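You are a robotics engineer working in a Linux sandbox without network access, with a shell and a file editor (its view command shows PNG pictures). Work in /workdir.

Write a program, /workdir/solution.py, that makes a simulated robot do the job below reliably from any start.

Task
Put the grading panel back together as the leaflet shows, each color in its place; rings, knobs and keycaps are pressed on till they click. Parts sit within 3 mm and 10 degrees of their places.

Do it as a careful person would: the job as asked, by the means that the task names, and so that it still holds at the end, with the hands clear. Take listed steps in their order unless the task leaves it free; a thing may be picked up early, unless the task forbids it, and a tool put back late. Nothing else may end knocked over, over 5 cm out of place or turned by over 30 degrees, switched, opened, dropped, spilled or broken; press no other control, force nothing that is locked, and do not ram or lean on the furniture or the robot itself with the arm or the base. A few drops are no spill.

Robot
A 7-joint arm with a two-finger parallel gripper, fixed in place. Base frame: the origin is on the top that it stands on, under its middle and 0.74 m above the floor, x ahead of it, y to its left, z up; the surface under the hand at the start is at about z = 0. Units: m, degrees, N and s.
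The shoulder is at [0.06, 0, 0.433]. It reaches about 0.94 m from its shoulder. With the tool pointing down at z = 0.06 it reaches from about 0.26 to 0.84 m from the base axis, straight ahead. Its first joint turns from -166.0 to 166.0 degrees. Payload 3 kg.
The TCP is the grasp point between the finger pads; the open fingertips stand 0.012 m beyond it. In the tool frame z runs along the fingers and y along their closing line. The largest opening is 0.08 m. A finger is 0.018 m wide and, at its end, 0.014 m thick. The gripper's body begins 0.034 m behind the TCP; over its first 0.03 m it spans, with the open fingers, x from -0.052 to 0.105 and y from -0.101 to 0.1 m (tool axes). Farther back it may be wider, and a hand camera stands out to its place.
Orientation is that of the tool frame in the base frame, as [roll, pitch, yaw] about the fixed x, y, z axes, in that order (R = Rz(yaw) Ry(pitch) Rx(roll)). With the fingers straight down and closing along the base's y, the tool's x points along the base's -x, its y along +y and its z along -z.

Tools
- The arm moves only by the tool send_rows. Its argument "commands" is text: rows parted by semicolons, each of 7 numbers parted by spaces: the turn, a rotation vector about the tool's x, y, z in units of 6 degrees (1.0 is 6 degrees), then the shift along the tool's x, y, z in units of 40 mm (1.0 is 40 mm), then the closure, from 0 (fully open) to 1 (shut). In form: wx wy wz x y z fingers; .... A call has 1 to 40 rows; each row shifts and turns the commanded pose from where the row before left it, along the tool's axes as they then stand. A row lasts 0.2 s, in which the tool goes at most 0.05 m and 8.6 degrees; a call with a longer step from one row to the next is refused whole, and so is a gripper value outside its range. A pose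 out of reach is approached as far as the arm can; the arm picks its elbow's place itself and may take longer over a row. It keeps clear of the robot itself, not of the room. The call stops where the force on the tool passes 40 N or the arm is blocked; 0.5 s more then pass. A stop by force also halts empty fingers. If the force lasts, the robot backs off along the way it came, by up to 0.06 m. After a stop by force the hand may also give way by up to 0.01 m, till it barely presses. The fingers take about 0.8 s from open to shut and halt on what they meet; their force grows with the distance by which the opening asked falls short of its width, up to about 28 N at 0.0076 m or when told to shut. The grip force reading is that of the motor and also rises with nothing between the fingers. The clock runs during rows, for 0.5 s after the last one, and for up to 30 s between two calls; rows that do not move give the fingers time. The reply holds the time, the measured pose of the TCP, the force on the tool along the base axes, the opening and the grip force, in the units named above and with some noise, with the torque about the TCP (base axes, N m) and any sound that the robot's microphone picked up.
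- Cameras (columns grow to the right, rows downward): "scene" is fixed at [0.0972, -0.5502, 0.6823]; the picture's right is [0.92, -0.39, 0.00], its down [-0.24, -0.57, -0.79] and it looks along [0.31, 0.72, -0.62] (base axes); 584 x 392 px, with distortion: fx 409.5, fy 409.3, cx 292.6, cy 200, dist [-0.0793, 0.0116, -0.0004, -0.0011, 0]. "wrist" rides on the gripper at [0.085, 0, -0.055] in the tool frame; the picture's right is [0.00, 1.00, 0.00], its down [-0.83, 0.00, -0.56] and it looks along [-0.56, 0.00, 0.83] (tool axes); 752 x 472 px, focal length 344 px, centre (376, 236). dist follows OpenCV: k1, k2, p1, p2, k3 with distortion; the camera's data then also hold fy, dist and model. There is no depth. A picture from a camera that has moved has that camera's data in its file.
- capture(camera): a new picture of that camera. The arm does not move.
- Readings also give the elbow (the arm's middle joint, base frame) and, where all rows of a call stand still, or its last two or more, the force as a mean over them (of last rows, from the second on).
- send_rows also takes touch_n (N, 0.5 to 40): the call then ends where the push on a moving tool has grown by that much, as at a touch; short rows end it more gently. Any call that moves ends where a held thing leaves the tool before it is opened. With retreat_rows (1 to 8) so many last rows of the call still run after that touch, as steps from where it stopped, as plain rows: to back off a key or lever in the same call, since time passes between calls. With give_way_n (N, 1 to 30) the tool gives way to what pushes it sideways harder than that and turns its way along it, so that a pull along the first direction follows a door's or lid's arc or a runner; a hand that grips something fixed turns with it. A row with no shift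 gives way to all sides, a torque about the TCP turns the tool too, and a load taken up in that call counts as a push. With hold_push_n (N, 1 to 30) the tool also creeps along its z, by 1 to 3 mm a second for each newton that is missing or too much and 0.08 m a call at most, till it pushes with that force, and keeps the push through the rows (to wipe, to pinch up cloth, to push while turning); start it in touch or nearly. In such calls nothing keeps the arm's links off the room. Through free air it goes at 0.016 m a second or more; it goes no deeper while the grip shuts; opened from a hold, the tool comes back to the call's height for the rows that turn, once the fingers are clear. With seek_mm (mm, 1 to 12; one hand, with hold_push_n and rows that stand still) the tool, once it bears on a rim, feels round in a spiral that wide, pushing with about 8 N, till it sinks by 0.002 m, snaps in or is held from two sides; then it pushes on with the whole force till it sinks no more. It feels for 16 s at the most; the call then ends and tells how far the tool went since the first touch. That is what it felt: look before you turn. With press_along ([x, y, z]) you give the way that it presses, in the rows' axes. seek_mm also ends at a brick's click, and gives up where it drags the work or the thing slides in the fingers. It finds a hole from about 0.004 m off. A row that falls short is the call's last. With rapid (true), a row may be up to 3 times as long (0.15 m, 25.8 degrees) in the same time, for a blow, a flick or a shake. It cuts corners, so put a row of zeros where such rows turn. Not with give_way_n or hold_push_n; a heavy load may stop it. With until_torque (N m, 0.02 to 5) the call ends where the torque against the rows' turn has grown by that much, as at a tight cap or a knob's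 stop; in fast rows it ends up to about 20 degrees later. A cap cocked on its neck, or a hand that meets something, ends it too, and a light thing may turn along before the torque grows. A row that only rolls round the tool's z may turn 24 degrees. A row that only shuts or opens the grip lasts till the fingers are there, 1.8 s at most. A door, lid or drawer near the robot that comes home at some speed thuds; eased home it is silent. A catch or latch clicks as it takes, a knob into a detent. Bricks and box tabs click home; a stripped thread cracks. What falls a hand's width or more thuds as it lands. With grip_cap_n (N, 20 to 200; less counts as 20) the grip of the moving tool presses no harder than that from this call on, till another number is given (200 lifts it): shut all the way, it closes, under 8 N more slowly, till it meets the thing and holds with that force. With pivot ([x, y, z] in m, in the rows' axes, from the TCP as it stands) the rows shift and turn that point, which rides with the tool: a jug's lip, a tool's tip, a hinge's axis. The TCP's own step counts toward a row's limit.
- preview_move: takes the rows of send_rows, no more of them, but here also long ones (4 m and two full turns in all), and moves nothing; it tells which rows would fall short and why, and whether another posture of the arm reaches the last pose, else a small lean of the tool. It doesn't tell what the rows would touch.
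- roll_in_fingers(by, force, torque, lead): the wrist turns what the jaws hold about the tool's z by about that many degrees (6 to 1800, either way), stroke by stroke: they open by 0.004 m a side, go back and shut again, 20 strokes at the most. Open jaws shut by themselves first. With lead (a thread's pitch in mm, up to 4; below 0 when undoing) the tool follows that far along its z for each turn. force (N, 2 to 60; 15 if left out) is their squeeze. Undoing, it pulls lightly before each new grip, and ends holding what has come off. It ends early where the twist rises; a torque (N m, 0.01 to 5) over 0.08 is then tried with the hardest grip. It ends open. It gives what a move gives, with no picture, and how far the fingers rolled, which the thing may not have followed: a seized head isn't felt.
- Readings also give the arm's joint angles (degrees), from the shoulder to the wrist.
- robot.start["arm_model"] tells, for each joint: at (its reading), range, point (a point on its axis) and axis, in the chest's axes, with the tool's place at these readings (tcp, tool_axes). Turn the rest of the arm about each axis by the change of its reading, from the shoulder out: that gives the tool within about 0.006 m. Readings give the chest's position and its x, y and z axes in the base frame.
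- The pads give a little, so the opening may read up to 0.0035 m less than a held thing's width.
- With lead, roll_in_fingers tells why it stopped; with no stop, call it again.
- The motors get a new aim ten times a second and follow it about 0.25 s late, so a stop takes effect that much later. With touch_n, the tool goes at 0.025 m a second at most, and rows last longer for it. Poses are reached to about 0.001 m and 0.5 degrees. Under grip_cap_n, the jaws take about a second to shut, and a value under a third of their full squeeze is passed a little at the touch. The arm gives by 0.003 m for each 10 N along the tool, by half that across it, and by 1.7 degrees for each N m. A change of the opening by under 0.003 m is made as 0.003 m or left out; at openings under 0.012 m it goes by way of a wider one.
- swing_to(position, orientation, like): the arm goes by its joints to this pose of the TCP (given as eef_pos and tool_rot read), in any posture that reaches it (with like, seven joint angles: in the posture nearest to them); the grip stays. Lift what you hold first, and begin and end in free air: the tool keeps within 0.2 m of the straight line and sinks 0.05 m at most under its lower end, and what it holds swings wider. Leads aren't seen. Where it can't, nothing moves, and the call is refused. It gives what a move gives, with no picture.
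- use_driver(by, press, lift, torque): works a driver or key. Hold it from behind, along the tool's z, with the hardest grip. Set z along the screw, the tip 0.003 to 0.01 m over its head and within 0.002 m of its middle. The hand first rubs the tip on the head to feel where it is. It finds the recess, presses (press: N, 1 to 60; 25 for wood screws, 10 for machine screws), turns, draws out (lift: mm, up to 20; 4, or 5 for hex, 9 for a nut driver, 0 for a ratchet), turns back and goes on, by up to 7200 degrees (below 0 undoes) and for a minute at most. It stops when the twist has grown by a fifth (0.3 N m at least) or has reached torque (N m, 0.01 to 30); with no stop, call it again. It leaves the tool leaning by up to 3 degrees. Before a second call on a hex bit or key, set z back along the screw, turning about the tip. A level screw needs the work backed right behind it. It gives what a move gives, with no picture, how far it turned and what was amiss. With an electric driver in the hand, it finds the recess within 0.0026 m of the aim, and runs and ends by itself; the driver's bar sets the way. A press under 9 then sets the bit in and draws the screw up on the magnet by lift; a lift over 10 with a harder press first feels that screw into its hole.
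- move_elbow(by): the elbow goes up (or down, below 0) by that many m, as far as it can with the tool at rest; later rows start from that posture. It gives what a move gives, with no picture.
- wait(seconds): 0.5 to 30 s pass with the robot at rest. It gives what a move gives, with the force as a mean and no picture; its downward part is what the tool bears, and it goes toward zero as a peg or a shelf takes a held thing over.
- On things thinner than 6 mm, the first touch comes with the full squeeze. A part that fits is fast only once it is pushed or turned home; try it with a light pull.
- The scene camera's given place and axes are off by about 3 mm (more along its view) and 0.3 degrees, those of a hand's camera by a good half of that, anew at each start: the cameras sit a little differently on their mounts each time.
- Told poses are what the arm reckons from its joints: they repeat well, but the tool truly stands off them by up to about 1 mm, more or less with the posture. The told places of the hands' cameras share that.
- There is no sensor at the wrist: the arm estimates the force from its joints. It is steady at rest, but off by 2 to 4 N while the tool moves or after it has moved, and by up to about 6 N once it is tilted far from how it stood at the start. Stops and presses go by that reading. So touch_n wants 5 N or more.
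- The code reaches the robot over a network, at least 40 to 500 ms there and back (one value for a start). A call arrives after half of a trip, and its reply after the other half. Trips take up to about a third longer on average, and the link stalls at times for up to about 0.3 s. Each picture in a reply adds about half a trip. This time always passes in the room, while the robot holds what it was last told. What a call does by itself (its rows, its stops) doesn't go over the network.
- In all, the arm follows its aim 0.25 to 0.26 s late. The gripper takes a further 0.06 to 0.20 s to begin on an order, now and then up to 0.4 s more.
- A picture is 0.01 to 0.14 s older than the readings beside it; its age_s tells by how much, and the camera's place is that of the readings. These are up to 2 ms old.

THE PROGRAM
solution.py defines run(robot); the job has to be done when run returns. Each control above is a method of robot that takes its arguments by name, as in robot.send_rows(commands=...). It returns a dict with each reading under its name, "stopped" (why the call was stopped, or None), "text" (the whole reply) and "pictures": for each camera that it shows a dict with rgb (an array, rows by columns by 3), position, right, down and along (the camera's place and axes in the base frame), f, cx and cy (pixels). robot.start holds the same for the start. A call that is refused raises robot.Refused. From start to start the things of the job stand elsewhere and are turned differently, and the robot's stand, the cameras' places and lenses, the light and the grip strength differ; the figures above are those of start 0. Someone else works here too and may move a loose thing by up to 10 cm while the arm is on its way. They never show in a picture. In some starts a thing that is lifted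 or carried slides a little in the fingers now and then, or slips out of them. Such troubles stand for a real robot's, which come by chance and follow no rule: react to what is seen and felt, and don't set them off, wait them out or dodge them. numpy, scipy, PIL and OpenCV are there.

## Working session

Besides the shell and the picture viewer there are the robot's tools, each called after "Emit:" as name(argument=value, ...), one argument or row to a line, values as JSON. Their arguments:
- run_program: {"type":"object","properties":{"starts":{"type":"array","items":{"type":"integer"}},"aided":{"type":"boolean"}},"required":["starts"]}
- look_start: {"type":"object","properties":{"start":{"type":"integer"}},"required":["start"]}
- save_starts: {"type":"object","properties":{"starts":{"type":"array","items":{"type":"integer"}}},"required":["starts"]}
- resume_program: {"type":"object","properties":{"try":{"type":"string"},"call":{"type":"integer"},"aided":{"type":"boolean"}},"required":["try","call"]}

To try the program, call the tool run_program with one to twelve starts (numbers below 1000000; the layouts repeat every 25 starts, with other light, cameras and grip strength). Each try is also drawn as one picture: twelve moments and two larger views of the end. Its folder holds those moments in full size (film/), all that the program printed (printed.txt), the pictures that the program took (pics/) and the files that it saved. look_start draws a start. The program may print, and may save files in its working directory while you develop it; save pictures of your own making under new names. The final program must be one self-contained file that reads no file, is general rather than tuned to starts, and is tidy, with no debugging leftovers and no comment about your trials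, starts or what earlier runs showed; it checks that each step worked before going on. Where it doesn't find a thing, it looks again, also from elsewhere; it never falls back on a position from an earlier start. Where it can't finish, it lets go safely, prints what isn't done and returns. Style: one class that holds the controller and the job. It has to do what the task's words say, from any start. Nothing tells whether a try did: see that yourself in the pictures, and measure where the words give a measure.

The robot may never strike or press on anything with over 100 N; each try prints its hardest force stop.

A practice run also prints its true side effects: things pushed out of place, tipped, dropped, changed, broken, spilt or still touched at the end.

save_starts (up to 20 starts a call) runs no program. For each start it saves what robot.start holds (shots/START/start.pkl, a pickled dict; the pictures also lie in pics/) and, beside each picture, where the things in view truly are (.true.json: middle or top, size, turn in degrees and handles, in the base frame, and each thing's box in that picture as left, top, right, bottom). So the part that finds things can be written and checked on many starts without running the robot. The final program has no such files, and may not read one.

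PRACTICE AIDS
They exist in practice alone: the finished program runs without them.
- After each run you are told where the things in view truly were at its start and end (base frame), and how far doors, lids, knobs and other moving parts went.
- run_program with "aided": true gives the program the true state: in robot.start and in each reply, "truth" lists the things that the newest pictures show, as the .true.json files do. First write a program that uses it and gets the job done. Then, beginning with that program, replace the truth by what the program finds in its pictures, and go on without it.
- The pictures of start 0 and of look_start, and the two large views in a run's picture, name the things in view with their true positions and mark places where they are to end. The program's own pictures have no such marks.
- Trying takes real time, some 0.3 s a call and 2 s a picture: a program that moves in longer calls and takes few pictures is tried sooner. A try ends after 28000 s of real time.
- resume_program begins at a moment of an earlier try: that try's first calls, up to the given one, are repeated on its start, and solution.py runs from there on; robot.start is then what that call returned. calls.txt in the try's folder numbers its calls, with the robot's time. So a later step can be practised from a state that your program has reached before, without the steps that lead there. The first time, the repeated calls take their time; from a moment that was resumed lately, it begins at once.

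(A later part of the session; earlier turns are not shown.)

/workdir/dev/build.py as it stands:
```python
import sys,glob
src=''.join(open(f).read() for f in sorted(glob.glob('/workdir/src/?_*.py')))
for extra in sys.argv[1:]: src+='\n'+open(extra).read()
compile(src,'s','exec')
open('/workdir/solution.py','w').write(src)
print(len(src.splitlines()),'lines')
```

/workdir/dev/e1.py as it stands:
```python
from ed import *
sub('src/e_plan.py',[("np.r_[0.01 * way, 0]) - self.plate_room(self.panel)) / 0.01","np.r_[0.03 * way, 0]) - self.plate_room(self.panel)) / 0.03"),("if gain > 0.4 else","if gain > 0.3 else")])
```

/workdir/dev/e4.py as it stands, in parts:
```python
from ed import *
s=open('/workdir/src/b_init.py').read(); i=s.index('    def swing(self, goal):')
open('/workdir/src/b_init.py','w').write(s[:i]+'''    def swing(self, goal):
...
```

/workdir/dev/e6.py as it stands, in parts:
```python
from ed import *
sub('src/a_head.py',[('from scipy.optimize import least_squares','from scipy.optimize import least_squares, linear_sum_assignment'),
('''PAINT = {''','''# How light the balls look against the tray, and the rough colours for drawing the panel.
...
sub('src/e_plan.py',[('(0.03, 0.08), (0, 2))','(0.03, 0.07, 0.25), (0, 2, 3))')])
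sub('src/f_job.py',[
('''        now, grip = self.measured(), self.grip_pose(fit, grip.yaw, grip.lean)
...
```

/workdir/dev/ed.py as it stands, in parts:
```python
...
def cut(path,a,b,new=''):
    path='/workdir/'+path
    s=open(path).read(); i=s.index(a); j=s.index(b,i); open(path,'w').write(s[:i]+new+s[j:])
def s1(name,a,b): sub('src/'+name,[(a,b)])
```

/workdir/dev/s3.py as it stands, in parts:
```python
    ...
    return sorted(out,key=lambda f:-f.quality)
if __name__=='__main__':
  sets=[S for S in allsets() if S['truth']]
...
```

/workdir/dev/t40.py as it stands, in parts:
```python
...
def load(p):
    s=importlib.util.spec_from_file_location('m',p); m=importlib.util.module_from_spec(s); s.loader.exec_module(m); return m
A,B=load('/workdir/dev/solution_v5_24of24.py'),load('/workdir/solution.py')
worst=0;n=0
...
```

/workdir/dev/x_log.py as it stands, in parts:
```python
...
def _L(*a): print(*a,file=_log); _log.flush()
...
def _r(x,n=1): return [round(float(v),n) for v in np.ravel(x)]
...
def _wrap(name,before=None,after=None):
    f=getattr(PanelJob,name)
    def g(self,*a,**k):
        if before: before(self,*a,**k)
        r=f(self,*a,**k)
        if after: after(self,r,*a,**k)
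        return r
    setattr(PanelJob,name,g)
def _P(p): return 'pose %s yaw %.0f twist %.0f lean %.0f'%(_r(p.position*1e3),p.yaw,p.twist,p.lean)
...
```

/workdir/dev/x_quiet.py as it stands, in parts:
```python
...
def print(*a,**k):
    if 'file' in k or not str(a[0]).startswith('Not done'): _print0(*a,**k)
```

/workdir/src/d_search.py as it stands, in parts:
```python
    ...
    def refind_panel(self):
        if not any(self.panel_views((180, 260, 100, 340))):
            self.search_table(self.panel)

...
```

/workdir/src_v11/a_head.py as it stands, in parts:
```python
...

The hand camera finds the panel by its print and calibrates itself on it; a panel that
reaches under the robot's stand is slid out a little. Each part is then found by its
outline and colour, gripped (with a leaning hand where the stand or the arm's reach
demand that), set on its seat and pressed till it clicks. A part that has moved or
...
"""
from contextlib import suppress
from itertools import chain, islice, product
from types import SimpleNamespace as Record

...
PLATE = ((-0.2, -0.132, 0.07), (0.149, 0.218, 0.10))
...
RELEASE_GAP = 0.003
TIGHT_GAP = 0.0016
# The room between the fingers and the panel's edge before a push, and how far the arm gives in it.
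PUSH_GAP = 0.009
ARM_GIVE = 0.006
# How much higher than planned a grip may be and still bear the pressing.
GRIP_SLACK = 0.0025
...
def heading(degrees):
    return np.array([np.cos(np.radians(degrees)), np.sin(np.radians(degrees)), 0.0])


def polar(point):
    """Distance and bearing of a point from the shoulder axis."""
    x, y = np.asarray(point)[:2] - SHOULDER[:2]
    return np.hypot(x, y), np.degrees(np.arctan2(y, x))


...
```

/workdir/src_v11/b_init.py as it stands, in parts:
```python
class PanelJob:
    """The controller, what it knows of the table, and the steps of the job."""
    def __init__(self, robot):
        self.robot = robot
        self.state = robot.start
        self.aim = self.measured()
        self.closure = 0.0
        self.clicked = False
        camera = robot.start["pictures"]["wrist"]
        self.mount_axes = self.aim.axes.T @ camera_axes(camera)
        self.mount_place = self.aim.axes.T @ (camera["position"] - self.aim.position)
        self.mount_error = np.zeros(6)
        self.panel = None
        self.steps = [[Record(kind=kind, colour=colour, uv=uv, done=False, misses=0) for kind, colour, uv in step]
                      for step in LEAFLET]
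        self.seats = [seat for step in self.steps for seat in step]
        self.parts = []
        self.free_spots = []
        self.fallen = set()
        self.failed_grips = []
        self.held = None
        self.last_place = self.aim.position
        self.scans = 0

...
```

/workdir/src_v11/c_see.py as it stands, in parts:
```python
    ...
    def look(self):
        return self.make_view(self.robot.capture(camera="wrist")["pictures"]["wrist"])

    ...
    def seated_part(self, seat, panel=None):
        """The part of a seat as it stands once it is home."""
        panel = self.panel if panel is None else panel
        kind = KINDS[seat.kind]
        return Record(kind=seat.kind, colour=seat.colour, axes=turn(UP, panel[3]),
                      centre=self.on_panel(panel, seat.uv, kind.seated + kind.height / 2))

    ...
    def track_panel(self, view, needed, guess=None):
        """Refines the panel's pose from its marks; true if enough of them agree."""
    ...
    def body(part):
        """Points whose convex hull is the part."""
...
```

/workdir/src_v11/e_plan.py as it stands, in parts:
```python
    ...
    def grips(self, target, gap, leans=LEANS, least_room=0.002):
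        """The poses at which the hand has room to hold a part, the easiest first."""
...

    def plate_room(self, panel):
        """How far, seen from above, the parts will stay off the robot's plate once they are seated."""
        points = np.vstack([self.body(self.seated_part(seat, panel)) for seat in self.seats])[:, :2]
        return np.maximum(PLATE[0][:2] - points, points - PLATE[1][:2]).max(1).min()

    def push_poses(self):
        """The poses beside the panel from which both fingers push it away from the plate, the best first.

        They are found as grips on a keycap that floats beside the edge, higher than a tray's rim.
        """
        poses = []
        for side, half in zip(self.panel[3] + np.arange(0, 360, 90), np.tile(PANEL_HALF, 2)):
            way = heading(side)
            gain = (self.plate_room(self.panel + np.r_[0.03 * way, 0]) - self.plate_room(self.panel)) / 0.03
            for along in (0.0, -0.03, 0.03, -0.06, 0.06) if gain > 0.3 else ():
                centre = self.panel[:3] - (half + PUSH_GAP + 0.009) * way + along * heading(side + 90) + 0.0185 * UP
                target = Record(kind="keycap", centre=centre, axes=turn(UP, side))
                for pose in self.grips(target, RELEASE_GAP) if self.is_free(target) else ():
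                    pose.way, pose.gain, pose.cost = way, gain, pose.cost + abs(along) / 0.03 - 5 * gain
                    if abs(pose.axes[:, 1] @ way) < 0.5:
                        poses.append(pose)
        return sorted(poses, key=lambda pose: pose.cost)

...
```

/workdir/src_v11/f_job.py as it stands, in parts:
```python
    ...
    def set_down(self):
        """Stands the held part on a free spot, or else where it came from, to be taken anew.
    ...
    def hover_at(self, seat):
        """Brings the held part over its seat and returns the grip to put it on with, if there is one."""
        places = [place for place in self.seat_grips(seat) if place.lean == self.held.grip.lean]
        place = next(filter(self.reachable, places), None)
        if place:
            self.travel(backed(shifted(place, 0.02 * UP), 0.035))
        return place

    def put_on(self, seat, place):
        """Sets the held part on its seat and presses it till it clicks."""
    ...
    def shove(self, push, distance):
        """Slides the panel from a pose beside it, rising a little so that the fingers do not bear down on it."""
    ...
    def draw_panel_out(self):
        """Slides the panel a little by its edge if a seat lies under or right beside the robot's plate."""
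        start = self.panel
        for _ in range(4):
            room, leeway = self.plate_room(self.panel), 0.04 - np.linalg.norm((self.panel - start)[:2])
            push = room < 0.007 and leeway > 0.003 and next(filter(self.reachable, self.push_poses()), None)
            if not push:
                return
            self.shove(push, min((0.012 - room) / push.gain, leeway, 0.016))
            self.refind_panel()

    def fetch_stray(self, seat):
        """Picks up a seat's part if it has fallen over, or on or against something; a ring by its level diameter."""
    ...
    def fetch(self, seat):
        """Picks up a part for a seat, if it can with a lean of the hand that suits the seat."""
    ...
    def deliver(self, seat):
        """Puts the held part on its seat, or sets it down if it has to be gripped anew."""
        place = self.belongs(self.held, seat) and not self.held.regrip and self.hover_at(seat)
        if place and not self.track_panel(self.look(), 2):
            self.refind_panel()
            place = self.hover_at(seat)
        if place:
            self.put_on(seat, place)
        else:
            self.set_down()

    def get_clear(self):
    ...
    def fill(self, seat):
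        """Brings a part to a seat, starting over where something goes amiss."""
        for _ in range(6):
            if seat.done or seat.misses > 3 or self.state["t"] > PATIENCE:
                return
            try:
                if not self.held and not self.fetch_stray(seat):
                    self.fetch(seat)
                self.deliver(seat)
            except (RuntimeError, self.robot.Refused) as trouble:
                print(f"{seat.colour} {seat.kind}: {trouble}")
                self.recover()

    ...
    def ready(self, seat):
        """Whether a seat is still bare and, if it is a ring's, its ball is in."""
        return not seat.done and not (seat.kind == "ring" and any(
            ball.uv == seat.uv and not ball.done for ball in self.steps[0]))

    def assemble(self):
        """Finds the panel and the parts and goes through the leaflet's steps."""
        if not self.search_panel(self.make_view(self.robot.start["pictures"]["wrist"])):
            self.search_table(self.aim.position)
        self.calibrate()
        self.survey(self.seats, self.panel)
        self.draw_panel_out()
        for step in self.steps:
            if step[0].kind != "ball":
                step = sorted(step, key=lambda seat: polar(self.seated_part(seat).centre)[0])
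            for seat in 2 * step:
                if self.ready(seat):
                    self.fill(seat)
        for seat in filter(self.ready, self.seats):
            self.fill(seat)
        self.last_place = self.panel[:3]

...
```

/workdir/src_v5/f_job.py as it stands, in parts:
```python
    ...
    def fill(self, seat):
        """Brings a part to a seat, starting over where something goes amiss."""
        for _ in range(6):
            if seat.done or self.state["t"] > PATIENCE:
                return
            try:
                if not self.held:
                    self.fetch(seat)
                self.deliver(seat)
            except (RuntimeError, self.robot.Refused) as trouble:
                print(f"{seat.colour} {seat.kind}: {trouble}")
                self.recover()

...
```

```bash
cd /workdir; python3 dev/pp.py 069_start1120 16 19 30 42 368 499; sed -n '30,43p' runs/069_start1120/calls.txt | paste - - - -; grep -n "def " src/c_see.py; sed -n '/def on_panel/,/def fit_mount/p' src/c_see.py | head -150
```

```text
30 51.2 s capture	31 53.8 s swing_to	32 54.6 s preview_move	33 58.3 s send_rows
34 61.6 s send_rows	35 65.7 s send_rows	36 66.7 s send_rows	37 68.0 s send_rows
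38 70.1 s send_rows	39 72.2 s swing_to	40 72.4 s preview_move	41 74.8 s send_rows
42 75.0 s capture	43 77.2 s preview_move		
3:    def make_view(self, picture):
21:    def look(self):
25:    def correct(view, error):
31:    def blank(view, mask, points):
39:    def without(self, view, parts):
49:    def on_panel(panel, uv, height=PANEL_TOP):
55:    def panel_uv(self, points):
58:    def seated_part(self, seat, panel=None):
66:    def mark_pattern(form, u, v):
75:    def panel_drawing(self, pitch):
96:    def match_drawing(self, view, middle, span, yaws, pitch):
114:    def search_panel(self, view):
129:    def match_marks(self, view, panel, reach):
167:    def track_panel(self, view, needed, guess=None):
176:            def misses(step, start=panel, places=places, pixels=pixels):
189:    def fit_mount(self, sightings):
194:        def misses(x):
207:    def body(part):
216:    def outline(self, view, part):
246:    def find_edges(self, view, part, reach):
270:    def fit_part(self, views, part, freedoms, reaches=(4, 3, 2, 2)):
302:    def fit_loose(self, view, part, reaches):
314:    def trust(self, view, part):
345:    def shade(view, part):
360:    def name_colour(self, view, part):
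376:    def colour_guesses(view, floor):
393:    def round_guesses(view, kind, floor):
427:    def detect(self, view):
450:    def leaning_rings(self):
460:    def ring_guesses(self, view):
469:    def detect_ring(self, views, known):
482:    def fit_poses(self, views, part, poses, reaches):
488:    def detect_fallen(self, views, seat):
502:    def rests(self, views, part, least_quality):
509:    def socket_sign(views, part):
521:    def fit_fallen(self, views, rough):
529:    def ground_lines(self, view, parts):
536:    def overlap(part, other, margin=0.0):
540:    def in_sight(self, view, part, share=1.2):
547:    def on_table(self, point):
    def on_panel(panel, uv, height=PANEL_TOP):
        """Base-frame points of a panel (x, y, z of its foot, yaw), from places on it."""
        uv = np.asarray(uv, float)
        return (panel[:3] + uv[..., :1] * heading(panel[3]) + uv[..., 1:] * heading(panel[3] + 90)
                + height * UP)

    def panel_uv(self, points):
        return ((points - self.panel[:3]) @ turn(UP, self.panel[3]))[..., :2]

    def seated_part(self, seat, panel=None):
        """The part of a seat as it stands once it is home."""
        panel = self.panel if panel is None else panel
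        kind = KINDS[seat.kind]
        return Record(kind=seat.kind, colour=seat.colour, axes=turn(UP, panel[3]),
                      centre=self.on_panel(panel, seat.uv, kind.seated + kind.height / 2))

    @staticmethod
    def mark_pattern(form, u, v):
        """Where a mark has ink, and the surroundings that it is matched in."""
        radius = np.hypot(u, v)
        if form == "circle":
            return abs(radius - 0.0115) < 0.0013, abs(radius - 0.0116) < 0.0027
        if form == "bar":
            return (abs(u) < 0.0093) & (abs(v) < 0.0014), (abs(u) < 0.012) & (abs(v) < 0.0028)
        return (radius < 0.0035) & (radius > (0.0023 if form == "loop" else -1)), radius < 0.005

    def panel_drawing(self, pitch):
        """The panel from above in its present state, with a strip of table round it."""
        half = PANEL_HALF + 0.012
        u, v = np.meshgrid(*[np.arange(-h, h, 0.001) + 0.0005 for h in half])
        image = np.full(u.shape + (3,), 130, np.float32)
        image[(abs(u) < PANEL_HALF[0]) & (abs(v) < PANEL_HALF[1])] = PAINT["panel"]
        for form, colour, (mu, mv) in MARKS:
            image[self.mark_pattern(form, u - mu, v - mv)[0]] = PAINT[colour]
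            if form != "loop" and mv > 0:
                lower = 0.019 if form == "circle" else 0.005
                image[(abs(u - mu) < 0.009) & (abs(v - mv + lower) < 0.002)] = 125
        for seat in sorted(self.seats, key=lambda seat: seat.kind != "ring"):
            radius = np.hypot(u - seat.uv[0], v - seat.uv[1])
            if seat.done:
                image[radius < KINDS[seat.kind].width / 2] = PAINT[seat.colour]
            elif seat.kind != "ring":
                image[radius < (0.018 if seat.kind == "ball" else 0.004)] = (
                    35 if seat.kind == "ball" else 170)
        size = tuple(int(n) for n in np.round(2 * half / pitch))
        return tones(cv2.resize(image, size, interpolation=cv2.INTER_AREA))

    def match_drawing(self, view, middle, span, yaws, pitch):
        """The best (score, panel pose) for each yaw, in a square round middle."""
        drawing = cv2.GaussianBlur(self.panel_drawing(pitch), (0, 0), 0.8)
        image = cv2.GaussianBlur(view.tones, (0, 0), pitch / 0.0025)
        mean = image.mean((0, 1))
        image = (image - mean) * view.free[..., None]
        ticks = np.arange(-span, span, pitch) + pitch / 2
        grid = np.stack(np.meshgrid(ticks, ticks), -1)
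        found = []
        for yaw in yaws:
            frame = np.array([middle[0], middle[1], 0.0, yaw])
            flat = sample(image, project(view, self.on_panel(frame, grid)))
            flat[::2, ::2] += 0.05
            _, score, _, corner = cv2.minMaxLoc(cv2.matchTemplate(flat, drawing, cv2.TM_CCOEFF_NORMED))
            uv = (np.array(corner) + np.array(drawing.shape[1::-1]) / 2) * pitch - span
            found.append((score, np.r_[self.on_panel(frame, uv, 0.0), yaw]))
        return sorted(found, key=lambda item: -item[0])

    def search_panel(self, view):
        """Looks for the panel anywhere in a picture; true if its print was found."""
        middle = on_level(view, view.centre, PANEL_TOP)
        tried = []
        for _, rough in self.match_drawing(view, middle, 0.56, range(0, 360, 5), 0.004):
            if any(abs(wrap(rough[3] - yaw)) < 12 for yaw in tried):
                continue
            tried.append(rough[3])
            _, guess = self.match_drawing(view, rough, 0.19, rough[3] + np.arange(-5, 6), 0.0015)[0]
            if self.track_panel(view, 8, guess):
                return True
            if len(tried) == 4:
                break
        return False

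    def match_marks(self, view, panel, reach):
        """The places of the visible marks on the panel and their pixels."""
        free = view.free.copy()
        for seat in self.seats:
            if seat.done:
                self.blank(view, free, self.body(self.seated_part(seat, panel)))
            elif seat.kind in ("knob", "keycap"):
                half, top = POSTS[seat.kind]
                post = np.vstack([rim(half, PANEL_TOP), rim(half, top)])
                self.blank(view, free, post + self.on_panel(panel, seat.uv, 0.0))
        if self.held:
            self.blank(view, free, self.body(self.carried(view)))
        pitch = 0.0004
        margin = int(reach / pitch)
        places, pixels = [], []
        for form, colour, uv in MARKS:
            half = {"circle": 37, "bar": 31}.get(form, 13) + margin
            ticks = np.arange(-half, half + 1) * pitch
            grid = np.stack(np.meshgrid(ticks, ticks), -1)
            inner = (slice(margin, -margin),) * 2
            lookup = project(view, self.on_panel(panel, grid + uv))
            ink, around = self.mark_pattern(form, *np.moveaxis(grid[inner], -1, 0))
            mask = around & (sample(free, lookup[inner]) > 0.99)
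            if mask.sum() < (0.45 if form == "circle" else 0.6) * around.sum():
                continue
            patch = sample(view.tones, lookup) @ (tones(PAINT[colour]) - tones(PAINT["panel"]))
            pixel = np.linalg.norm(self.on_panel(panel, uv) - view.origin) / view.focal
            pattern = cv2.GaussianBlur(ink.astype(np.float32), (0, 0), max(1.0, pixel / pitch))
            scores = np.nan_to_num(cv2.matchTemplate(
                patch, pattern, cv2.TM_CCOEFF_NORMED, mask=mask.astype(np.float32)), posinf=0.0)
            _, score, _, (i, j) = cv2.minMaxLoc(scores)
            if 0.72 < score <= 1.0 and 0 < min(i, j) and max(i, j) < 2 * margin:
                shift = np.array([i + vertex(*scores[j, i - 1:i + 2]),
                                  j + vertex(*scores[j - 1:j + 2, i])]) - margin
                places.append(uv)
                pixels.append(project(view, self.on_panel(panel, uv + shift * pitch)))
        return np.reshape(places, (-1, 2)), np.reshape(pixels, (-1, 2))

    def track_panel(self, view, needed, guess=None):
        """Refines the panel's pose from its marks; true if enough of them agree."""
        panel = self.panel if guess is None else guess
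        scale = np.array([0.001, 0.001, 0.001, 0.5])
        for reach in (0.006, 0.002):
            places, pixels = self.match_marks(view, panel, reach)
            if len(places) < needed:
                return False

            def misses(step, start=panel, places=places, pixels=pixels):
                pose = start + step * scale
                seen = project(view, self.on_panel(pose, places)) - pixels
                return np.r_[seen.ravel(), (0.02, 0.02, 0.02, 0.3) * step, 300 * pose[2]]

            fit = least_squares(misses, np.zeros(4), loss="soft_l1", f_scale=0.4)
            panel = panel + fit.x * scale
        agreeing = np.linalg.norm(fit.fun[:pixels.size].reshape(-1, 2), axis=1) < 1.5
        if agreeing.sum() < max(needed, 0.6 * len(places)):
            return False
        self.panel = panel
        return True

    def fit_mount(self, sightings):
```

View /workdir/dev/a.jpg

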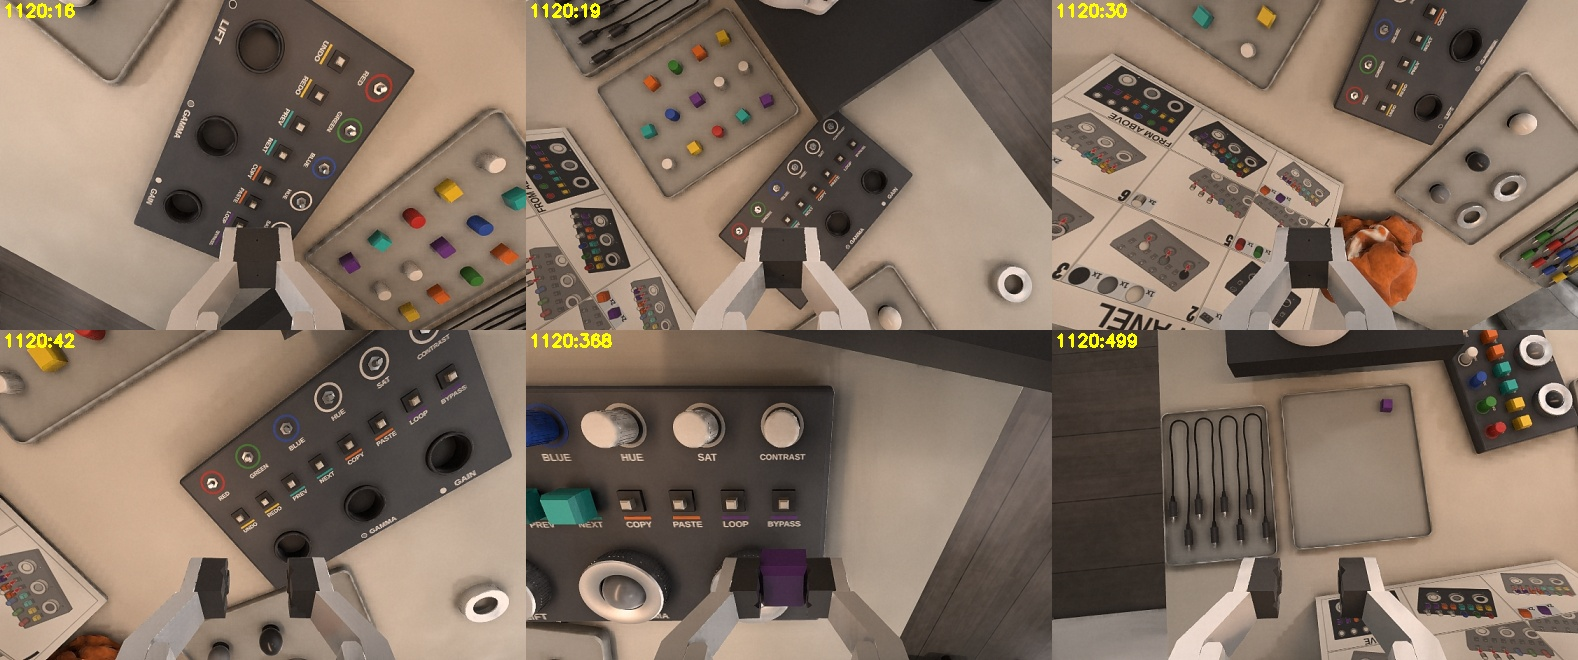

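```bash
cd /workdir; cat > solution.py <<'EOF'
def run(robot):
    print(robot.start["text"][:150].replace("\n", " "))
EOF
```

```text
(no output)
```

Emit:
resume_program(
  try="069_start1120",
  call=34,
)

```text
start 1120: the program ran to its end; ended at 62 s after 0 calls; force stops 0; side effects: none; picture: runs/071_start1120/film.png
truly, at the start (base frame, m): grading panel middle [0.218, 0.321, 0.019], turned -165.0 degrees; black trackball middle [0.308, 0.536, 0.022], turned 90.0 degrees; grey trackball middle [0.393, 0.535, 0.022], turned 90.0 degrees; white trackball middle [0.223, 0.536, 0.022], turned 90.0 degrees; trackball ring middle [0.019, 0.614, 0.007], turned -51.0 degrees; trackball ring middle [0.309, 0.636, 0.011], turned 90.0 degrees; trackball ring middle [0.394, 0.635, 0.011], turned 90.0 degrees; red knob middle [0.288, 0.124, 0.014], turned 90.0 degrees; green knob middle [0.289, -0.016, 0.014], turned 90.0 degrees; blue knob middle [0.338, 0.054, 0.014], turned 90.0 degrees; white knob middle [0.188, 0.053, 0.014], turned 90.0 degrees; white knob middle [0.238, 0.053, 0.014], turned 90.0 degrees; white knob middle [0.388, 0.124, 0.014], turned 90.0 degrees; yellow keycap middle [0.189, -0.017, 0.012], turned -99.0 degrees; yellow keycap middle [0.338, 0.124, 0.012], turned -90.0 degrees; teal keycap middle [0.238, 0.123, 0.012], turned -81.0 degrees
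truly, at the end (base frame, m): grading panel middle [0.134, 0.339, 0.019], turned -170.0 degrees; black trackball middle [0.308, 0.536, 0.022], turned 90.0 degrees; grey trackball middle [0.393, 0.535, 0.022], turned 90.0 degrees; white trackball middle [0.223, 0.536, 0.022], turned 90.0 degrees; trackball ring middle [0.019, 0.614, 0.007], turned -51.0 degrees; trackball ring middle [0.309, 0.636, 0.011], turned 90.0 degrees; trackball ring middle [0.394, 0.635, 0.011], turned 90.0 degrees; blue knob middle [0.338, 0.054, 0.014], turned 90.0 degrees; white knob middle [0.188, 0.053, 0.014], turned 90.0 degrees; white knob middle [0.238, 0.053, 0.014], turned 90.0 degrees; yellow keycap middle [0.189, -0.017, 0.012], turned -99.0 degrees; teal keycap middle [0.238, 0.123, 0.012], turned -81.0 degrees; orange keycap middle [0.239, -0.017, 0.012], turned -90.0 degrees; purple keycap middle [0.188, 0.123, 0.012], turned -99.0 degrees; purple keycap middle [0.288, 0.054, 0.012], turned -90.0 degrees; keycap tray middle [0.288, 0.054, 0.006], turned -90.0 degrees
t: 61.6 eef_pos: [0.2732, 0.2237, 0.0258] tool_rot: [179.8, 0.1, -75.1] wrist_force: [-0.2, 1.1, 0.2] wrist_torque: [-0.18, 0.02, -0.06] opening: 0.02
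```

Emit:
resume_program(
  try="069_start1120",
  call=35,
)

```text
start 1120: the program ran to its end; ended at 66 s after 0 calls; force stops 0; side effects: none; picture: runs/072_start1120/film.png
truly, at the start (base frame, m): grading panel middle [0.218, 0.321, 0.019], turned -165.0 degrees; black trackball middle [0.308, 0.536, 0.022], turned 90.0 degrees; grey trackball middle [0.393, 0.535, 0.022], turned 90.0 degrees; white trackball middle [0.223, 0.536, 0.022], turned 90.0 degrees; trackball ring middle [0.019, 0.614, 0.007], turned -51.0 degrees; trackball ring middle [0.309, 0.636, 0.011], turned 90.0 degrees; trackball ring middle [0.394, 0.635, 0.011], turned 90.0 degrees; red knob middle [0.288, 0.124, 0.014], turned 90.0 degrees; green knob middle [0.289, -0.016, 0.014], turned 90.0 degrees; blue knob middle [0.338, 0.054, 0.014], turned 90.0 degrees; white knob middle [0.188, 0.053, 0.014], turned 90.0 degrees; white knob middle [0.238, 0.053, 0.014], turned 90.0 degrees; white knob middle [0.388, 0.124, 0.014], turned 90.0 degrees; yellow keycap middle [0.189, -0.017, 0.012], turned -99.0 degrees; yellow keycap middle [0.338, 0.124, 0.012], turned -90.0 degrees; teal keycap middle [0.238, 0.123, 0.012], turned -81.0 degrees
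truly, at the end (base frame, m): grading panel middle [0.134, 0.339, 0.019], turned -170.0 degrees; black trackball middle [0.308, 0.536, 0.022], turned 90.0 degrees; grey trackball middle [0.393, 0.535, 0.022], turned 90.0 degrees; white trackball middle [0.223, 0.536, 0.022], turned 90.0 degrees; trackball ring middle [0.019, 0.614, 0.007], turned -51.0 degrees; trackball ring middle [0.309, 0.636, 0.011], turned 90.0 degrees; trackball ring middle [0.394, 0.635, 0.011], turned 90.0 degrees; white knob middle [0.188, 0.053, 0.014], turned 90.0 degrees; white knob middle [0.238, 0.053, 0.014], turned 90.0 degrees; yellow keycap middle [0.189, -0.017, 0.012], turned -99.0 degrees; teal keycap middle [0.238, 0.123, 0.012], turned -81.0 degrees; purple keycap middle [0.188, 0.123, 0.012], turned -99.0 degrees; purple keycap middle [0.288, 0.054, 0.012], turned -90.0 degrees; keycap tray middle [0.288, 0.054, 0.006], turned -90.0 degrees; panel leaflet middle [0.595, 0.178, 0.133], turned -87.0 degrees; trackball tray middle [0.308, 0.591, 0.006], turned -90.0 degrees
t: 65.7 eef_pos: [0.2663, 0.2512, 0.031] tool_rot: [179.8, 0.1, -75.1] wrist_force: [0.2, 1.1, -1.1] wrist_torque: [-0.16, 0.11, -0.02] opening: 0.025
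```

```bash
cd /workdir; python3 dev/build.py; cmp solution.py dev/solution_v11.py && echo restored; sed -n '/def in_sight/,$p' src/c_see.py; ls shots | head -40 | tr '\n' ' '
```

```text
1607 lines
restored
    def in_sight(self, view, part, share=1.2):
        """Whether a picture would show that share of a part's width, from near enough."""
        sight = part.centre - view.origin
        border = project(view, part.centre + share * (self.body(part) - part.centre))
        return (np.linalg.norm(sight) < 0.65 and unit(sight)[2] < -0.55
                and sample(view.free, border[None]).min() > 0.99)

    def on_table(self, point):
        """Whether a loose part could rest on the table at this point."""
        if polar(point)[0] > 1.0 or (np.all(point[:2] > np.add(PLATE[0][:2], 0.02))
                                     and np.all(point[:2] < np.subtract(PLATE[1][:2], 0.02))):
            return False
        return self.panel is None or np.any(abs(self.panel_uv(point)) > PANEL_HALF)

0 1 10 11 12 13 14 15 16 17 18 19 2 20 21 22 23 24 3 4 5 6 7 8 9 
```

```bash
cd /workdir; nproc; cat > dev/sweep.py <<'EOF'
import sys,pickle,json,glob,copy,time,numpy as np,importlib.util
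from multiprocessing import Pool
spec=importlib.util.spec_from_file_location('S','/workdir/solution.py'); S=importlib.util.module_from_spec(spec); spec.loader.exec_module(S)
class R: pass
def job():
    r=R(); r.start=pickle.load(open('/workdir/shots/0/start.pkl','rb')); return S.PanelJob(r)
LAY={0:(.342,.256,98),1:(.284,.163,-90),2:(.227,.36,-160),3:(.42,-.051,47),4:(.443,-.303,-73),5:(.243,.397,-92),6:(.244,.371,176),7:(.509,.072,-42),8:(.227,.386,171),9:(.22,.344,153),10:(.401,-.276,179),11:(.265,.354,178),12:(.356,-.011,149),13:(.378,-.321,76),14:(.294,.406,159),15:(.262,.348,160),16:(.468,.16,-35),17:(.254,.41,24),18:(.363,-.003,-128),19:(.24,.315,7),20:(.218,.321,-165),21:(.311,.406,-10),22:(.279,.401,-88),23:(.227,.349,154),24:(.44,-.228,-84)}
def blocked(J,panel):
    """seats without a grip, going through the steps in the program's order"""
    J.panel=np.array(panel,float); out=[]
    for s in J.seats: s.done=False
    for step in J.steps:
        if step[0].kind!='ball': step=sorted(step,key=lambda s:S.polar(J.seated_part(s).centre)[0])
        for s in step:
            t=J.seated_part(s)
            if any(J.grips(t,S.RELEASE_GAP,[l]) for l in S.LEANS): s.done=True
            else: out.append(s.kind[:3]+str(J.seats.index(s)))
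    for s in J.seats: s.done=False
    return out
def worst(J,panel):
    J.panel=np.array(panel,float)
    for s in J.seats: s.done=True
    out=[s.kind[:3]+str(i) for i,s in enumerate(J.seats) if s.kind=='keycap' and not any(J.grips(J.seated_part(s),S.RELEASE_GAP,[l]) for l in S.LEANS)]
    for s in J.seats: s.done=False
    return out
if __name__=='__main__':
    J=job()
    for k,(x,y,a) in list(LAY.items())+[('1120',(.134,.339,-170))]:
        t=time.time(); p=[x,y,0,a]; print(k,'room %.0f'%(1e3*J.plate_room(np.array(p))),blocked(J,p),worst(J,p),'%.1f'%(time.time()-t))
EOF
python3 dev/sweep.py
```

```text
2
0 room 108 [] [] 1.1
1 room 59 [] [] 1.1
2 room 31 [] [] 1.3
3 room 135 [] [] 1.1
4 room 193 [] [] 0.8
5 room 60 [] [] 0.8
6 room 79 [] [] 0.8
7 room 231 [] [] 0.8
8 room 89 [] [] 0.8
9 room 53 [] [] 0.9
10 room 132 [] [] 0.8
11 room 62 [] [] 0.8
12 room 65 [] [] 0.7
13 room 161 [] [] 0.8
14 room 125 [] [] 0.8
15 room 66 [] [] 0.9
16 room 188 [] [] 0.9
17 room 83 [] [] 0.8
18 room 91 [] [] 0.7
19 room 10 [] [] 0.9
20 room -0 [] ['key19'] 1.0
21 room 129 [] [] 0.8
22 room 68 [] [] 0.8
23 room 60 [] [] 0.8
24 room 206 [] [] 0.8
1120 room 26 ['key18'] ['key17', 'key18', 'key19'] 1.4
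```

```bash
cd /workdir; cat > dev/sweep2.py <<'EOF'
from sweep import *
J=job()
def draw(panel,new,limit=.04):
    J.panel=np.array(panel,float); slid=0; log=[]
    for _ in range(4):
        room=J.plate_room(J.panel); leeway=limit-slid
        need=0.012-room if room<.007 else 0
        if new and room<.1 and worst(J,J.panel): need=max(need,.016)
        if not need or leeway<=.003: break
        P=J.push_poses()
        if not P: log.append('nopush'); break
        p=P[0]; d=min(need/p.gain,leeway,.016); slid+=d; J.panel=J.panel+np.r_[d*p.way,0]; log.append('%.0f/l%d'%(d*1e3,p.lean))
    return J.panel.copy(),log
def one(i):
    g=np.random.default_rng(i); k=i%25; x,y,a=LAY[k]; r=g.uniform(.03,.1); b=g.uniform(0,6.283)
    p=np.array([x+r*np.cos(b),y+r*np.sin(b),0,a+g.uniform(-12,12)])
    room=J.plate_room(p)
    if room>.1: return (k,p,room,[],[],[],[])
    p0,l0=draw(p,False); b0=blocked(J,p0)
    p1,l1=draw(p,True); b1=blocked(J,p1) if l1!=l0 else b0
    return (k,p,room,l0,b0,l1,b1)
if __name__=='__main__':
    with Pool(2) as P: R=P.map(one,range(400),10)
    pickle.dump(R,open('/workdir/dev/sweep2.pkl','wb'))
    print('old blocked',sum(bool(r[4]) for r in R),'new blocked',sum(bool(r[6]) for r in R),'of',len(R))
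    for r in R:
        if r[4] or r[6]: print(r[0],np.round(r[1],3).tolist(),'room %.0f'%(r[2]*1e3),*r[3:])
EOF
cd dev; time OMP_NUM_THREADS=1 python3 sweep2.py
```

```text
old blocked 33 new blocked 19 of 400
20 [0.17, 0.333, 0.0, -174.079] room 28 [] ['key18'] ['16/l36', '16/l12'] []
23 [0.177, 0.288, 0.0, 145.087] room 0 ['16/l0', '16/l0', '8/l0'] ['key15'] ['16/l0', '16/l0', '8/l0'] ['key15']
20 [0.149, 0.309, 0.0, -158.672] room -23 ['16/l36', '16/l12', '8/l0'] ['key18'] ['16/l36', '16/l12', '8/l0'] ['key18']
2 [0.162, 0.327, 0.0, -159.531] room -3 ['16/l0'] ['key18'] ['16/l0', '16/l0', '8/l0'] []
20 [0.209, 0.265, 0.0, -169.267] room -46 ['16/l0', '16/l0', '8/l0'] ['kno11', 'key18'] ['16/l0', '16/l0', '8/l0'] ['kno11', 'key18']
2 [0.146, 0.333, 0.0, -166.147] room 14 [] ['key18'] ['16/l36', '16/l20'] []
0 [0.269, 0.206, 0.0, 92.933] room 43 [] ['key13', 'key15'] ['16/l20'] []
1 [0.223, 0.237, 0.0, -83.165] room 2 ['nopush'] ['key17', 'key16'] ['nopush'] ['key17', 'key16']
8 [0.166, 0.32, 0.0, 161.83] room 22 [] ['key16'] ['16/l36'] []
19 [0.229, 0.219, 0.0, 14.656] room -26 ['nopush'] ['rin3', 'key12', 'key13'] ['nopush'] ['rin3', 'key12', 'key13']
0 [0.252, 0.26, 0.0, 95.364] room 30 [] ['key13'] ['16/l36'] []
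6 [0.183, 0.326, 0.0, 176.776] room 34 [] ['key18'] ['16/l28'] []
15 [0.207, 0.295, 0.0, 164.97] room 12 [] ['key18'] ['nopush'] ['key18']
9 [0.143, 0.304, 0.0, 149.663] room 8 [] ['key14'] ['nopush'] ['key14']
15 [0.207, 0.319, 0.0, 166.501] room 32 [] ['key17'] ['16/l28'] []
0 [0.274, 0.245, 0.0, 87.785] room 44 [] ['key13'] ['16/l20'] []
6 [0.172, 0.326, 0.0, 174.782] room 33 [] ['key17', 'key19'] ['16/l28'] []
1 [0.187, 0.14, 0.0, -90.28] room -38 ['nopush'] ['bal1', 'bal2', 'rin5', 'rin4', 'key14', 'key18', 'key16'] ['nopush'] ['bal1', 'bal2', 'rin5', 'rin4', 'key14', 'key18', 'key16']
8 [0.187, 0.298, 0.0, 163.983] room 13 [] ['key16', 'key18'] ['nopush'] ['key16', 'key18']
20 [0.161, 0.332, 0.0, -174.258] room 27 [] ['key18'] ['16/l36', '16/l12'] []
23 [0.217, 0.274, 0.0, 143.071] room 8 [] ['key16'] ['16/l0', 'nopush'] ['key17']
2 [0.158, 0.35, 0.0, -152.651] room 11 [] ['key18'] ['16/l0', '16/l0'] []
12 [0.281, -0.059, 0.0, 158.302] room -8 ['16/l0', '16/l0', '8/l0'] ['key19'] ['16/l0', '16/l0', '8/l0'] ['key19']
20 [0.248, 0.272, 0.0, -165.389] room -6 ['nopush'] ['kno11', 'key19'] ['nopush'] ['kno11', 'key19']
23 [0.18, 0.302, 0.0, 152.936] room 12 [] ['key16'] ['nopush'] ['key16']
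2 [0.204, 0.28, 0.0, -148.042] room -29 ['nopush'] ['kno11', 'key19'] ['nopush'] ['kno11', 'key19']
20 [0.191, 0.238, 0.0, -172.147] room -68 ['16/l12', '16/l12', '8/l0'] ['kno11', 'kno10', 'key18'] ['16/l12', '16/l12', '8/l0'] ['kno11', 'kno10', 'key18']
15 [0.181, 0.314, 0.0, 166.621] room 27 [] ['key16'] ['16/l36'] []
1 [0.209, 0.161, 0.0, -98.635] room -29 ['nopush'] ['bal2', 'rin5', 'key18', 'key16'] ['nopush'] ['bal2', 'rin5', 'key18', 'key16']
9 [0.177, 0.301, 0.0, 151.041] room 8 [] ['key15'] ['16/l0', 'nopush'] ['key15']
20 [0.256, 0.241, 0.0, -174.232] room -15 ['nopush'] ['kno11', 'key19'] ['nopush'] ['kno11', 'key19']
23 [0.133, 0.328, 0.0, 161.053] room 21 [] ['key15'] ['16/l36'] []
20 [0.197, 0.293, 0.0, -155.622] room -37 ['16/l0', '16/l0', '8/l0'] ['kno11'] ['16/l0', '16/l0', '8/l0'] ['kno11']
real	3m27.451s
user	6m33.387s
sys	0m0.119s
```

```bash
cd /workdir/dev; python3 - <<'EOF'
from ed import s1
s1('a_head.py','''from contextlib import suppress
''','''from contextlib import suppress
from copy import copy
''')
s1('a_head.py','''The hand camera finds the panel by its print and calibrates itself on it; a panel that
reaches under the robot's stand is slid out a little. Each part is then found by its
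outline and colour,''','''The hand camera finds the panel by its print and calibrates itself on it; a panel that
lies too near the robot's stand is slid out a little. Each part is then found by its
outline and colour,''')
s1('a_head.py','''# The room between the fingers and the panel's edge before a push, and how far the arm gives in it.
PUSH_GAP = 0.009
ARM_GIVE = 0.006
''','''# The room between the fingers and the panel's edge before a push, how far the arm gives in it,
# and how far the panel may be slid in one push and in all.
PUSH_GAP = 0.009
ARM_GIVE = 0.006
PUSH_STEP = 0.016
LEEWAY = 0.04
''')
s1('b_init.py','''        self.panel = None
''','''        self.panel = None
        self.leeway = LEEWAY
''')
s1('e_plan.py','''    def push_poses(self):
''','''    def lacking_room(self):
        """How much farther off the plate the panel should lie; a keycap between neighbours needs the most room."""
        room, filled = self.plate_room(self.panel), copy(self)
        filled.seats = [Record(**{**vars(seat), "done": True}) for seat in self.seats]
        if room < 0.1 and not all(filled.grips(self.seated_part(seat), RELEASE_GAP)
                                  for seat in self.seats if seat.kind == "keycap" and not seat.done):
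            return PUSH_STEP
        return 0.012 - room if room < 0.007 else 0.0

    def push_poses(self):
''')
s1('f_job.py','''        """Slides the panel a little by its edge if a seat lies under or right beside the robot's plate."""
        start = self.panel
        for _ in range(4):
            room, leeway = self.plate_room(self.panel), 0.04 - np.linalg.norm((self.panel - start)[:2])
            push = room < 0.007 and leeway > 0.003 and next(filter(self.reachable, self.push_poses()), None)
            if not push:
                return
            self.shove(push, min((0.012 - room) / push.gain, leeway, 0.016))
            self.refind_panel()
''','''        """Slides the panel a little by its edge while the robot's plate would keep the hand off a seat.

        A shift of much more than a push is someone else's doing and takes nothing from the leeway.
        """
        for _ in range(5):
            before, lack = self.panel, self.lacking_room()
            push = lack and self.leeway > 0.003 and next(filter(self.reachable, self.push_poses()), None)
            if not push:
                return
            self.shove(push, min(lack / push.gain, self.leeway, PUSH_STEP))
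            self.refind_panel()
            shift = np.linalg.norm((self.panel - before)[:2])
            if shift < 2 * PUSH_STEP:
                self.leeway -= shift
''')
s1('f_job.py','''        if place and not self.track_panel(self.look(), 2):
            self.refind_panel()
            place = self.hover_at(seat)
        if place:
            self.put_on(seat, place)
        else:
            self.set_down()
''','''        moved = place and not self.track_panel(self.look(), 2)
        if moved:
            self.refind_panel()
            place = self.hover_at(seat)
        if place:
            self.put_on(seat, place)
        else:
            self.set_down()
        if moved:
            self.draw_panel_out()
''')
EOF
cd /workdir; python3 dev/build.py; awk 'length>120' solution.py; cd dev; python3 - <<'EOF'
from sweep import *
J=job()
for k,(x,y,a) in list(LAY.items())+[('1120',(.134,.339,-170))]:
    J.panel=np.array([x,y,0,a]); log=[]; lee=.04; t=time.time()
    for _ in range(5):
        lack=J.lacking_room()
        if not lack or lee<.003: break
        P=J.push_poses()
        if not P: log.append('nopush'); break
        p=P[0]; d=min(lack/p.gain,lee,.016); lee-=d; J.panel=J.panel+np.r_[d*p.way,0]; log.append('%.0f/l%d'%(d*1e3,p.lean))
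    if log: print(k,log,'%.1f'%(time.time()-t))
EOF
cat /workdir/dev/x_quiet.py
```

```text
1629 lines
20 ['16/l0', '16/l0', '8/l0'] 5.1
1120 ['16/l28', '16/l12'] 3.7
_print0=print
def print(*a,**k):
    if 'file' in k or not str(a[0]).startswith('Not done'): _print0(*a,**k)
```

```bash
cd /workdir/dev; python3 - <<'EOF'
from ed import s1, cut
cut('src/e_plan.py','    def plate_room(self','    def push_poses(self','''    def ordered(self, step):
        """A step's seats in the order of filling; those near the robot need the room of their bare neighbours."""
        if step[0].kind == "ball":
            return step
        return sorted(step, key=lambda seat: polar(self.seated_part(seat).centre)[0])

    def plate_room(self, panel):
        """How far, seen from above, the loose parts will stay off the robot's plate once they are seated."""
        points = np.vstack([self.body(self.seated_part(seat, panel)) for seat in self.seats if not seat.done])[:, :2]
        return np.maximum(PLATE[0][:2] - points, points - PLATE[1][:2]).max(1).min()

    def hemmed_in(self):
        """Whether a keycap's seat will leave the hand no room in its turn, should the panel creep a little nearer."""
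        later = copy(self)
        later.panel = self.panel - np.r_[0.004 * heading(polar(self.panel)[1]), 0]
        later.seats = [copy(seat) for step in self.steps for seat in self.ordered(step)]
        for seat in later.seats:
            if seat.kind == "keycap" and not seat.done and not later.grips(later.seated_part(seat), RELEASE_GAP):
                return True
            seat.done = True
        return False

    def lacking_room(self):
        """How much farther off the robot's plate the panel should lie."""
        room = self.plate_room(self.panel)
        if room < 0.1 and self.hemmed_in():
            return PUSH_STEP
        return 0.012 - room if room < 0.007 else 0.0

''')
s1('f_job.py','''        moved = place and not self.track_panel(self.look(), 2)
        if moved:
            self.refind_panel()
''','''        if place and not self.track_panel(self.look(), 2):
            self.refind_panel()
''')
s1('f_job.py','''        if moved:
            self.draw_panel_out()
''','')
s1('f_job.py','''                if not self.held and not self.fetch_stray(seat):
                    self.fetch(seat)
''','''                if not self.held:
                    self.draw_panel_out()
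                    if not self.fetch_stray(seat):
                        self.fetch(seat)
''')
s1('f_job.py','''        self.draw_panel_out()
        for step in self.steps:
            if step[0].kind != "ball":
                step = sorted(step, key=lambda seat: polar(self.seated_part(seat).centre)[0])
            for seat in 2 * step:
                if self.ready(seat):
                    self.fill(seat)
''','''        for step in self.steps:
            for seat in filter(self.ready, 2 * self.ordered(step)):
                self.fill(seat)
''')
EOF
cd /workdir; python3 dev/build.py; awk 'length>120' solution.py; cd dev; cat > sweep3.py <<'EOF'
from sweep import *
J=job()
def draw(panel):
    J.panel=np.array(panel,float); log=[]; lee=.04
    for _ in range(5):
        lack=J.lacking_room()
        if not lack or lee<.003: break
        P=J.push_poses()
        if not P: log.append('nopush'); break
        p=P[0]; d=min(lack/p.gain,lee,.016); lee-=d; J.panel=J.panel+np.r_[d*p.way,0]; log.append('%.0f/l%d'%(d*1e3,p.lean))
    return J.panel.copy(),log
if __name__=='__main__':
    for k,(x,y,a) in list(LAY.items())+[('1120',(.134,.339,-170))]:
        t=time.time(); p,log=draw([x,y,0,a])
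        if log: print(k,log,'%.1f'%(time.time()-t))
        b=S.heading(S.polar([x,y])[1]); p,log=draw([x-.004*b[0],y-.004*b[1],0,a])
        if log: print('  after creep',k,log)
    R=[r for r in pickle.load(open('sweep2.pkl','rb')) if r[4]]; n=0
    for r in R:
        p,log=draw(r[1]); b=blocked(J,p); n+=bool(b); print(r[0],np.round(r[1],3).tolist(),log,b)
    print(n,len(R))
EOF
python3 sweep3.py
```

```text
1639 lines
  after creep 19 ['5/l0']
20 ['13/l0'] 2.4
  after creep 20 ['16/l0']
1120 ['16/l28'] 2.3
  after creep 1120 ['16/l28', '16/l12']
20 [0.17, 0.333, 0.0, -174.079] ['16/l36', '16/l12'] []
23 [0.177, 0.288, 0.0, 145.087] ['16/l0', '16/l0', '8/l0'] ['key15']
20 [0.149, 0.309, 0.0, -158.672] ['16/l36', '16/l12', '8/l0'] ['key18']
2 [0.162, 0.327, 0.0, -159.531] ['16/l0', '16/l0'] []
20 [0.209, 0.265, 0.0, -169.267] ['16/l0', '16/l0', '8/l0'] ['kno11', 'key18']
2 [0.146, 0.333, 0.0, -166.147] ['16/l36', '16/l20'] []
0 [0.269, 0.206, 0.0, 92.933] ['16/l20'] []
1 [0.223, 0.237, 0.0, -83.165] ['nopush'] ['key17', 'key16']
8 [0.166, 0.32, 0.0, 161.83] ['16/l36'] []
19 [0.229, 0.219, 0.0, 14.656] ['nopush'] ['rin3', 'key12', 'key13']
0 [0.252, 0.26, 0.0, 95.364] ['16/l36'] []
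6 [0.183, 0.326, 0.0, 176.776] ['16/l28'] []
15 [0.207, 0.295, 0.0, 164.97] ['nopush'] ['key18']
9 [0.143, 0.304, 0.0, 149.663] ['nopush'] ['key14']
15 [0.207, 0.319, 0.0, 166.501] ['16/l28'] []
0 [0.274, 0.245, 0.0, 87.785] ['16/l20'] []
6 [0.172, 0.326, 0.0, 174.782] ['16/l28'] []
1 [0.187, 0.14, 0.0, -90.28] ['nopush'] ['bal1', 'bal2', 'rin5', 'rin4', 'key14', 'key18', 'key16']
8 [0.187, 0.298, 0.0, 163.983] ['nopush'] ['key16', 'key18']
20 [0.161, 0.332, 0.0, -174.258] ['16/l36', '16/l12'] []
23 [0.217, 0.274, 0.0, 143.071] ['16/l0', 'nopush'] ['key17']
2 [0.158, 0.35, 0.0, -152.651] ['16/l0'] []
12 [0.281, -0.059, 0.0, 158.302] ['16/l0', '16/l0', '8/l0'] ['key19']
20 [0.248, 0.272, 0.0, -165.389] ['nopush'] ['kno11', 'key19']
23 [0.18, 0.302, 0.0, 152.936] ['nopush'] ['key16']
2 [0.204, 0.28, 0.0, -148.042] ['nopush'] ['kno11', 'key19']
20 [0.191, 0.238, 0.0, -172.147] ['16/l12', '16/l12', '8/l0'] ['kno11', 'kno10', 'key18']
15 [0.181, 0.314, 0.0, 166.621] ['16/l36', '16/l20'] []
1 [0.209, 0.161, 0.0, -98.635] ['nopush'] ['bal2', 'rin5', 'key18', 'key16']
9 [0.177, 0.301, 0.0, 151.041] ['16/l0', 'nopush'] ['key15']
20 [0.256, 0.241, 0.0, -174.232] ['nopush'] ['kno11', 'key19']
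23 [0.133, 0.328, 0.0, 161.053] ['16/l36'] []
20 [0.197, 0.293, 0.0, -155.622] ['16/l0', '16/l0', '8/l0'] ['kno11']
19 33
```

```bash
cd /workdir; cat > dev/x_push.py <<'EOF'
_wrap('shove',lambda J,p,d:_L('!! shove',_P(p),'way',_r(p.way,2),'gain %.2f d %.0f leeway %.0f room %.0f'%(p.gain,d*1e3,J.leeway*1e3,J.plate_room(J.panel)*1e3),'from',_r(J.panel*[1e3,1e3,1e3,1])))
EOF
python3 dev/build.py dev/x_log.py dev/x_push.py
```

```text
1719 lines
```

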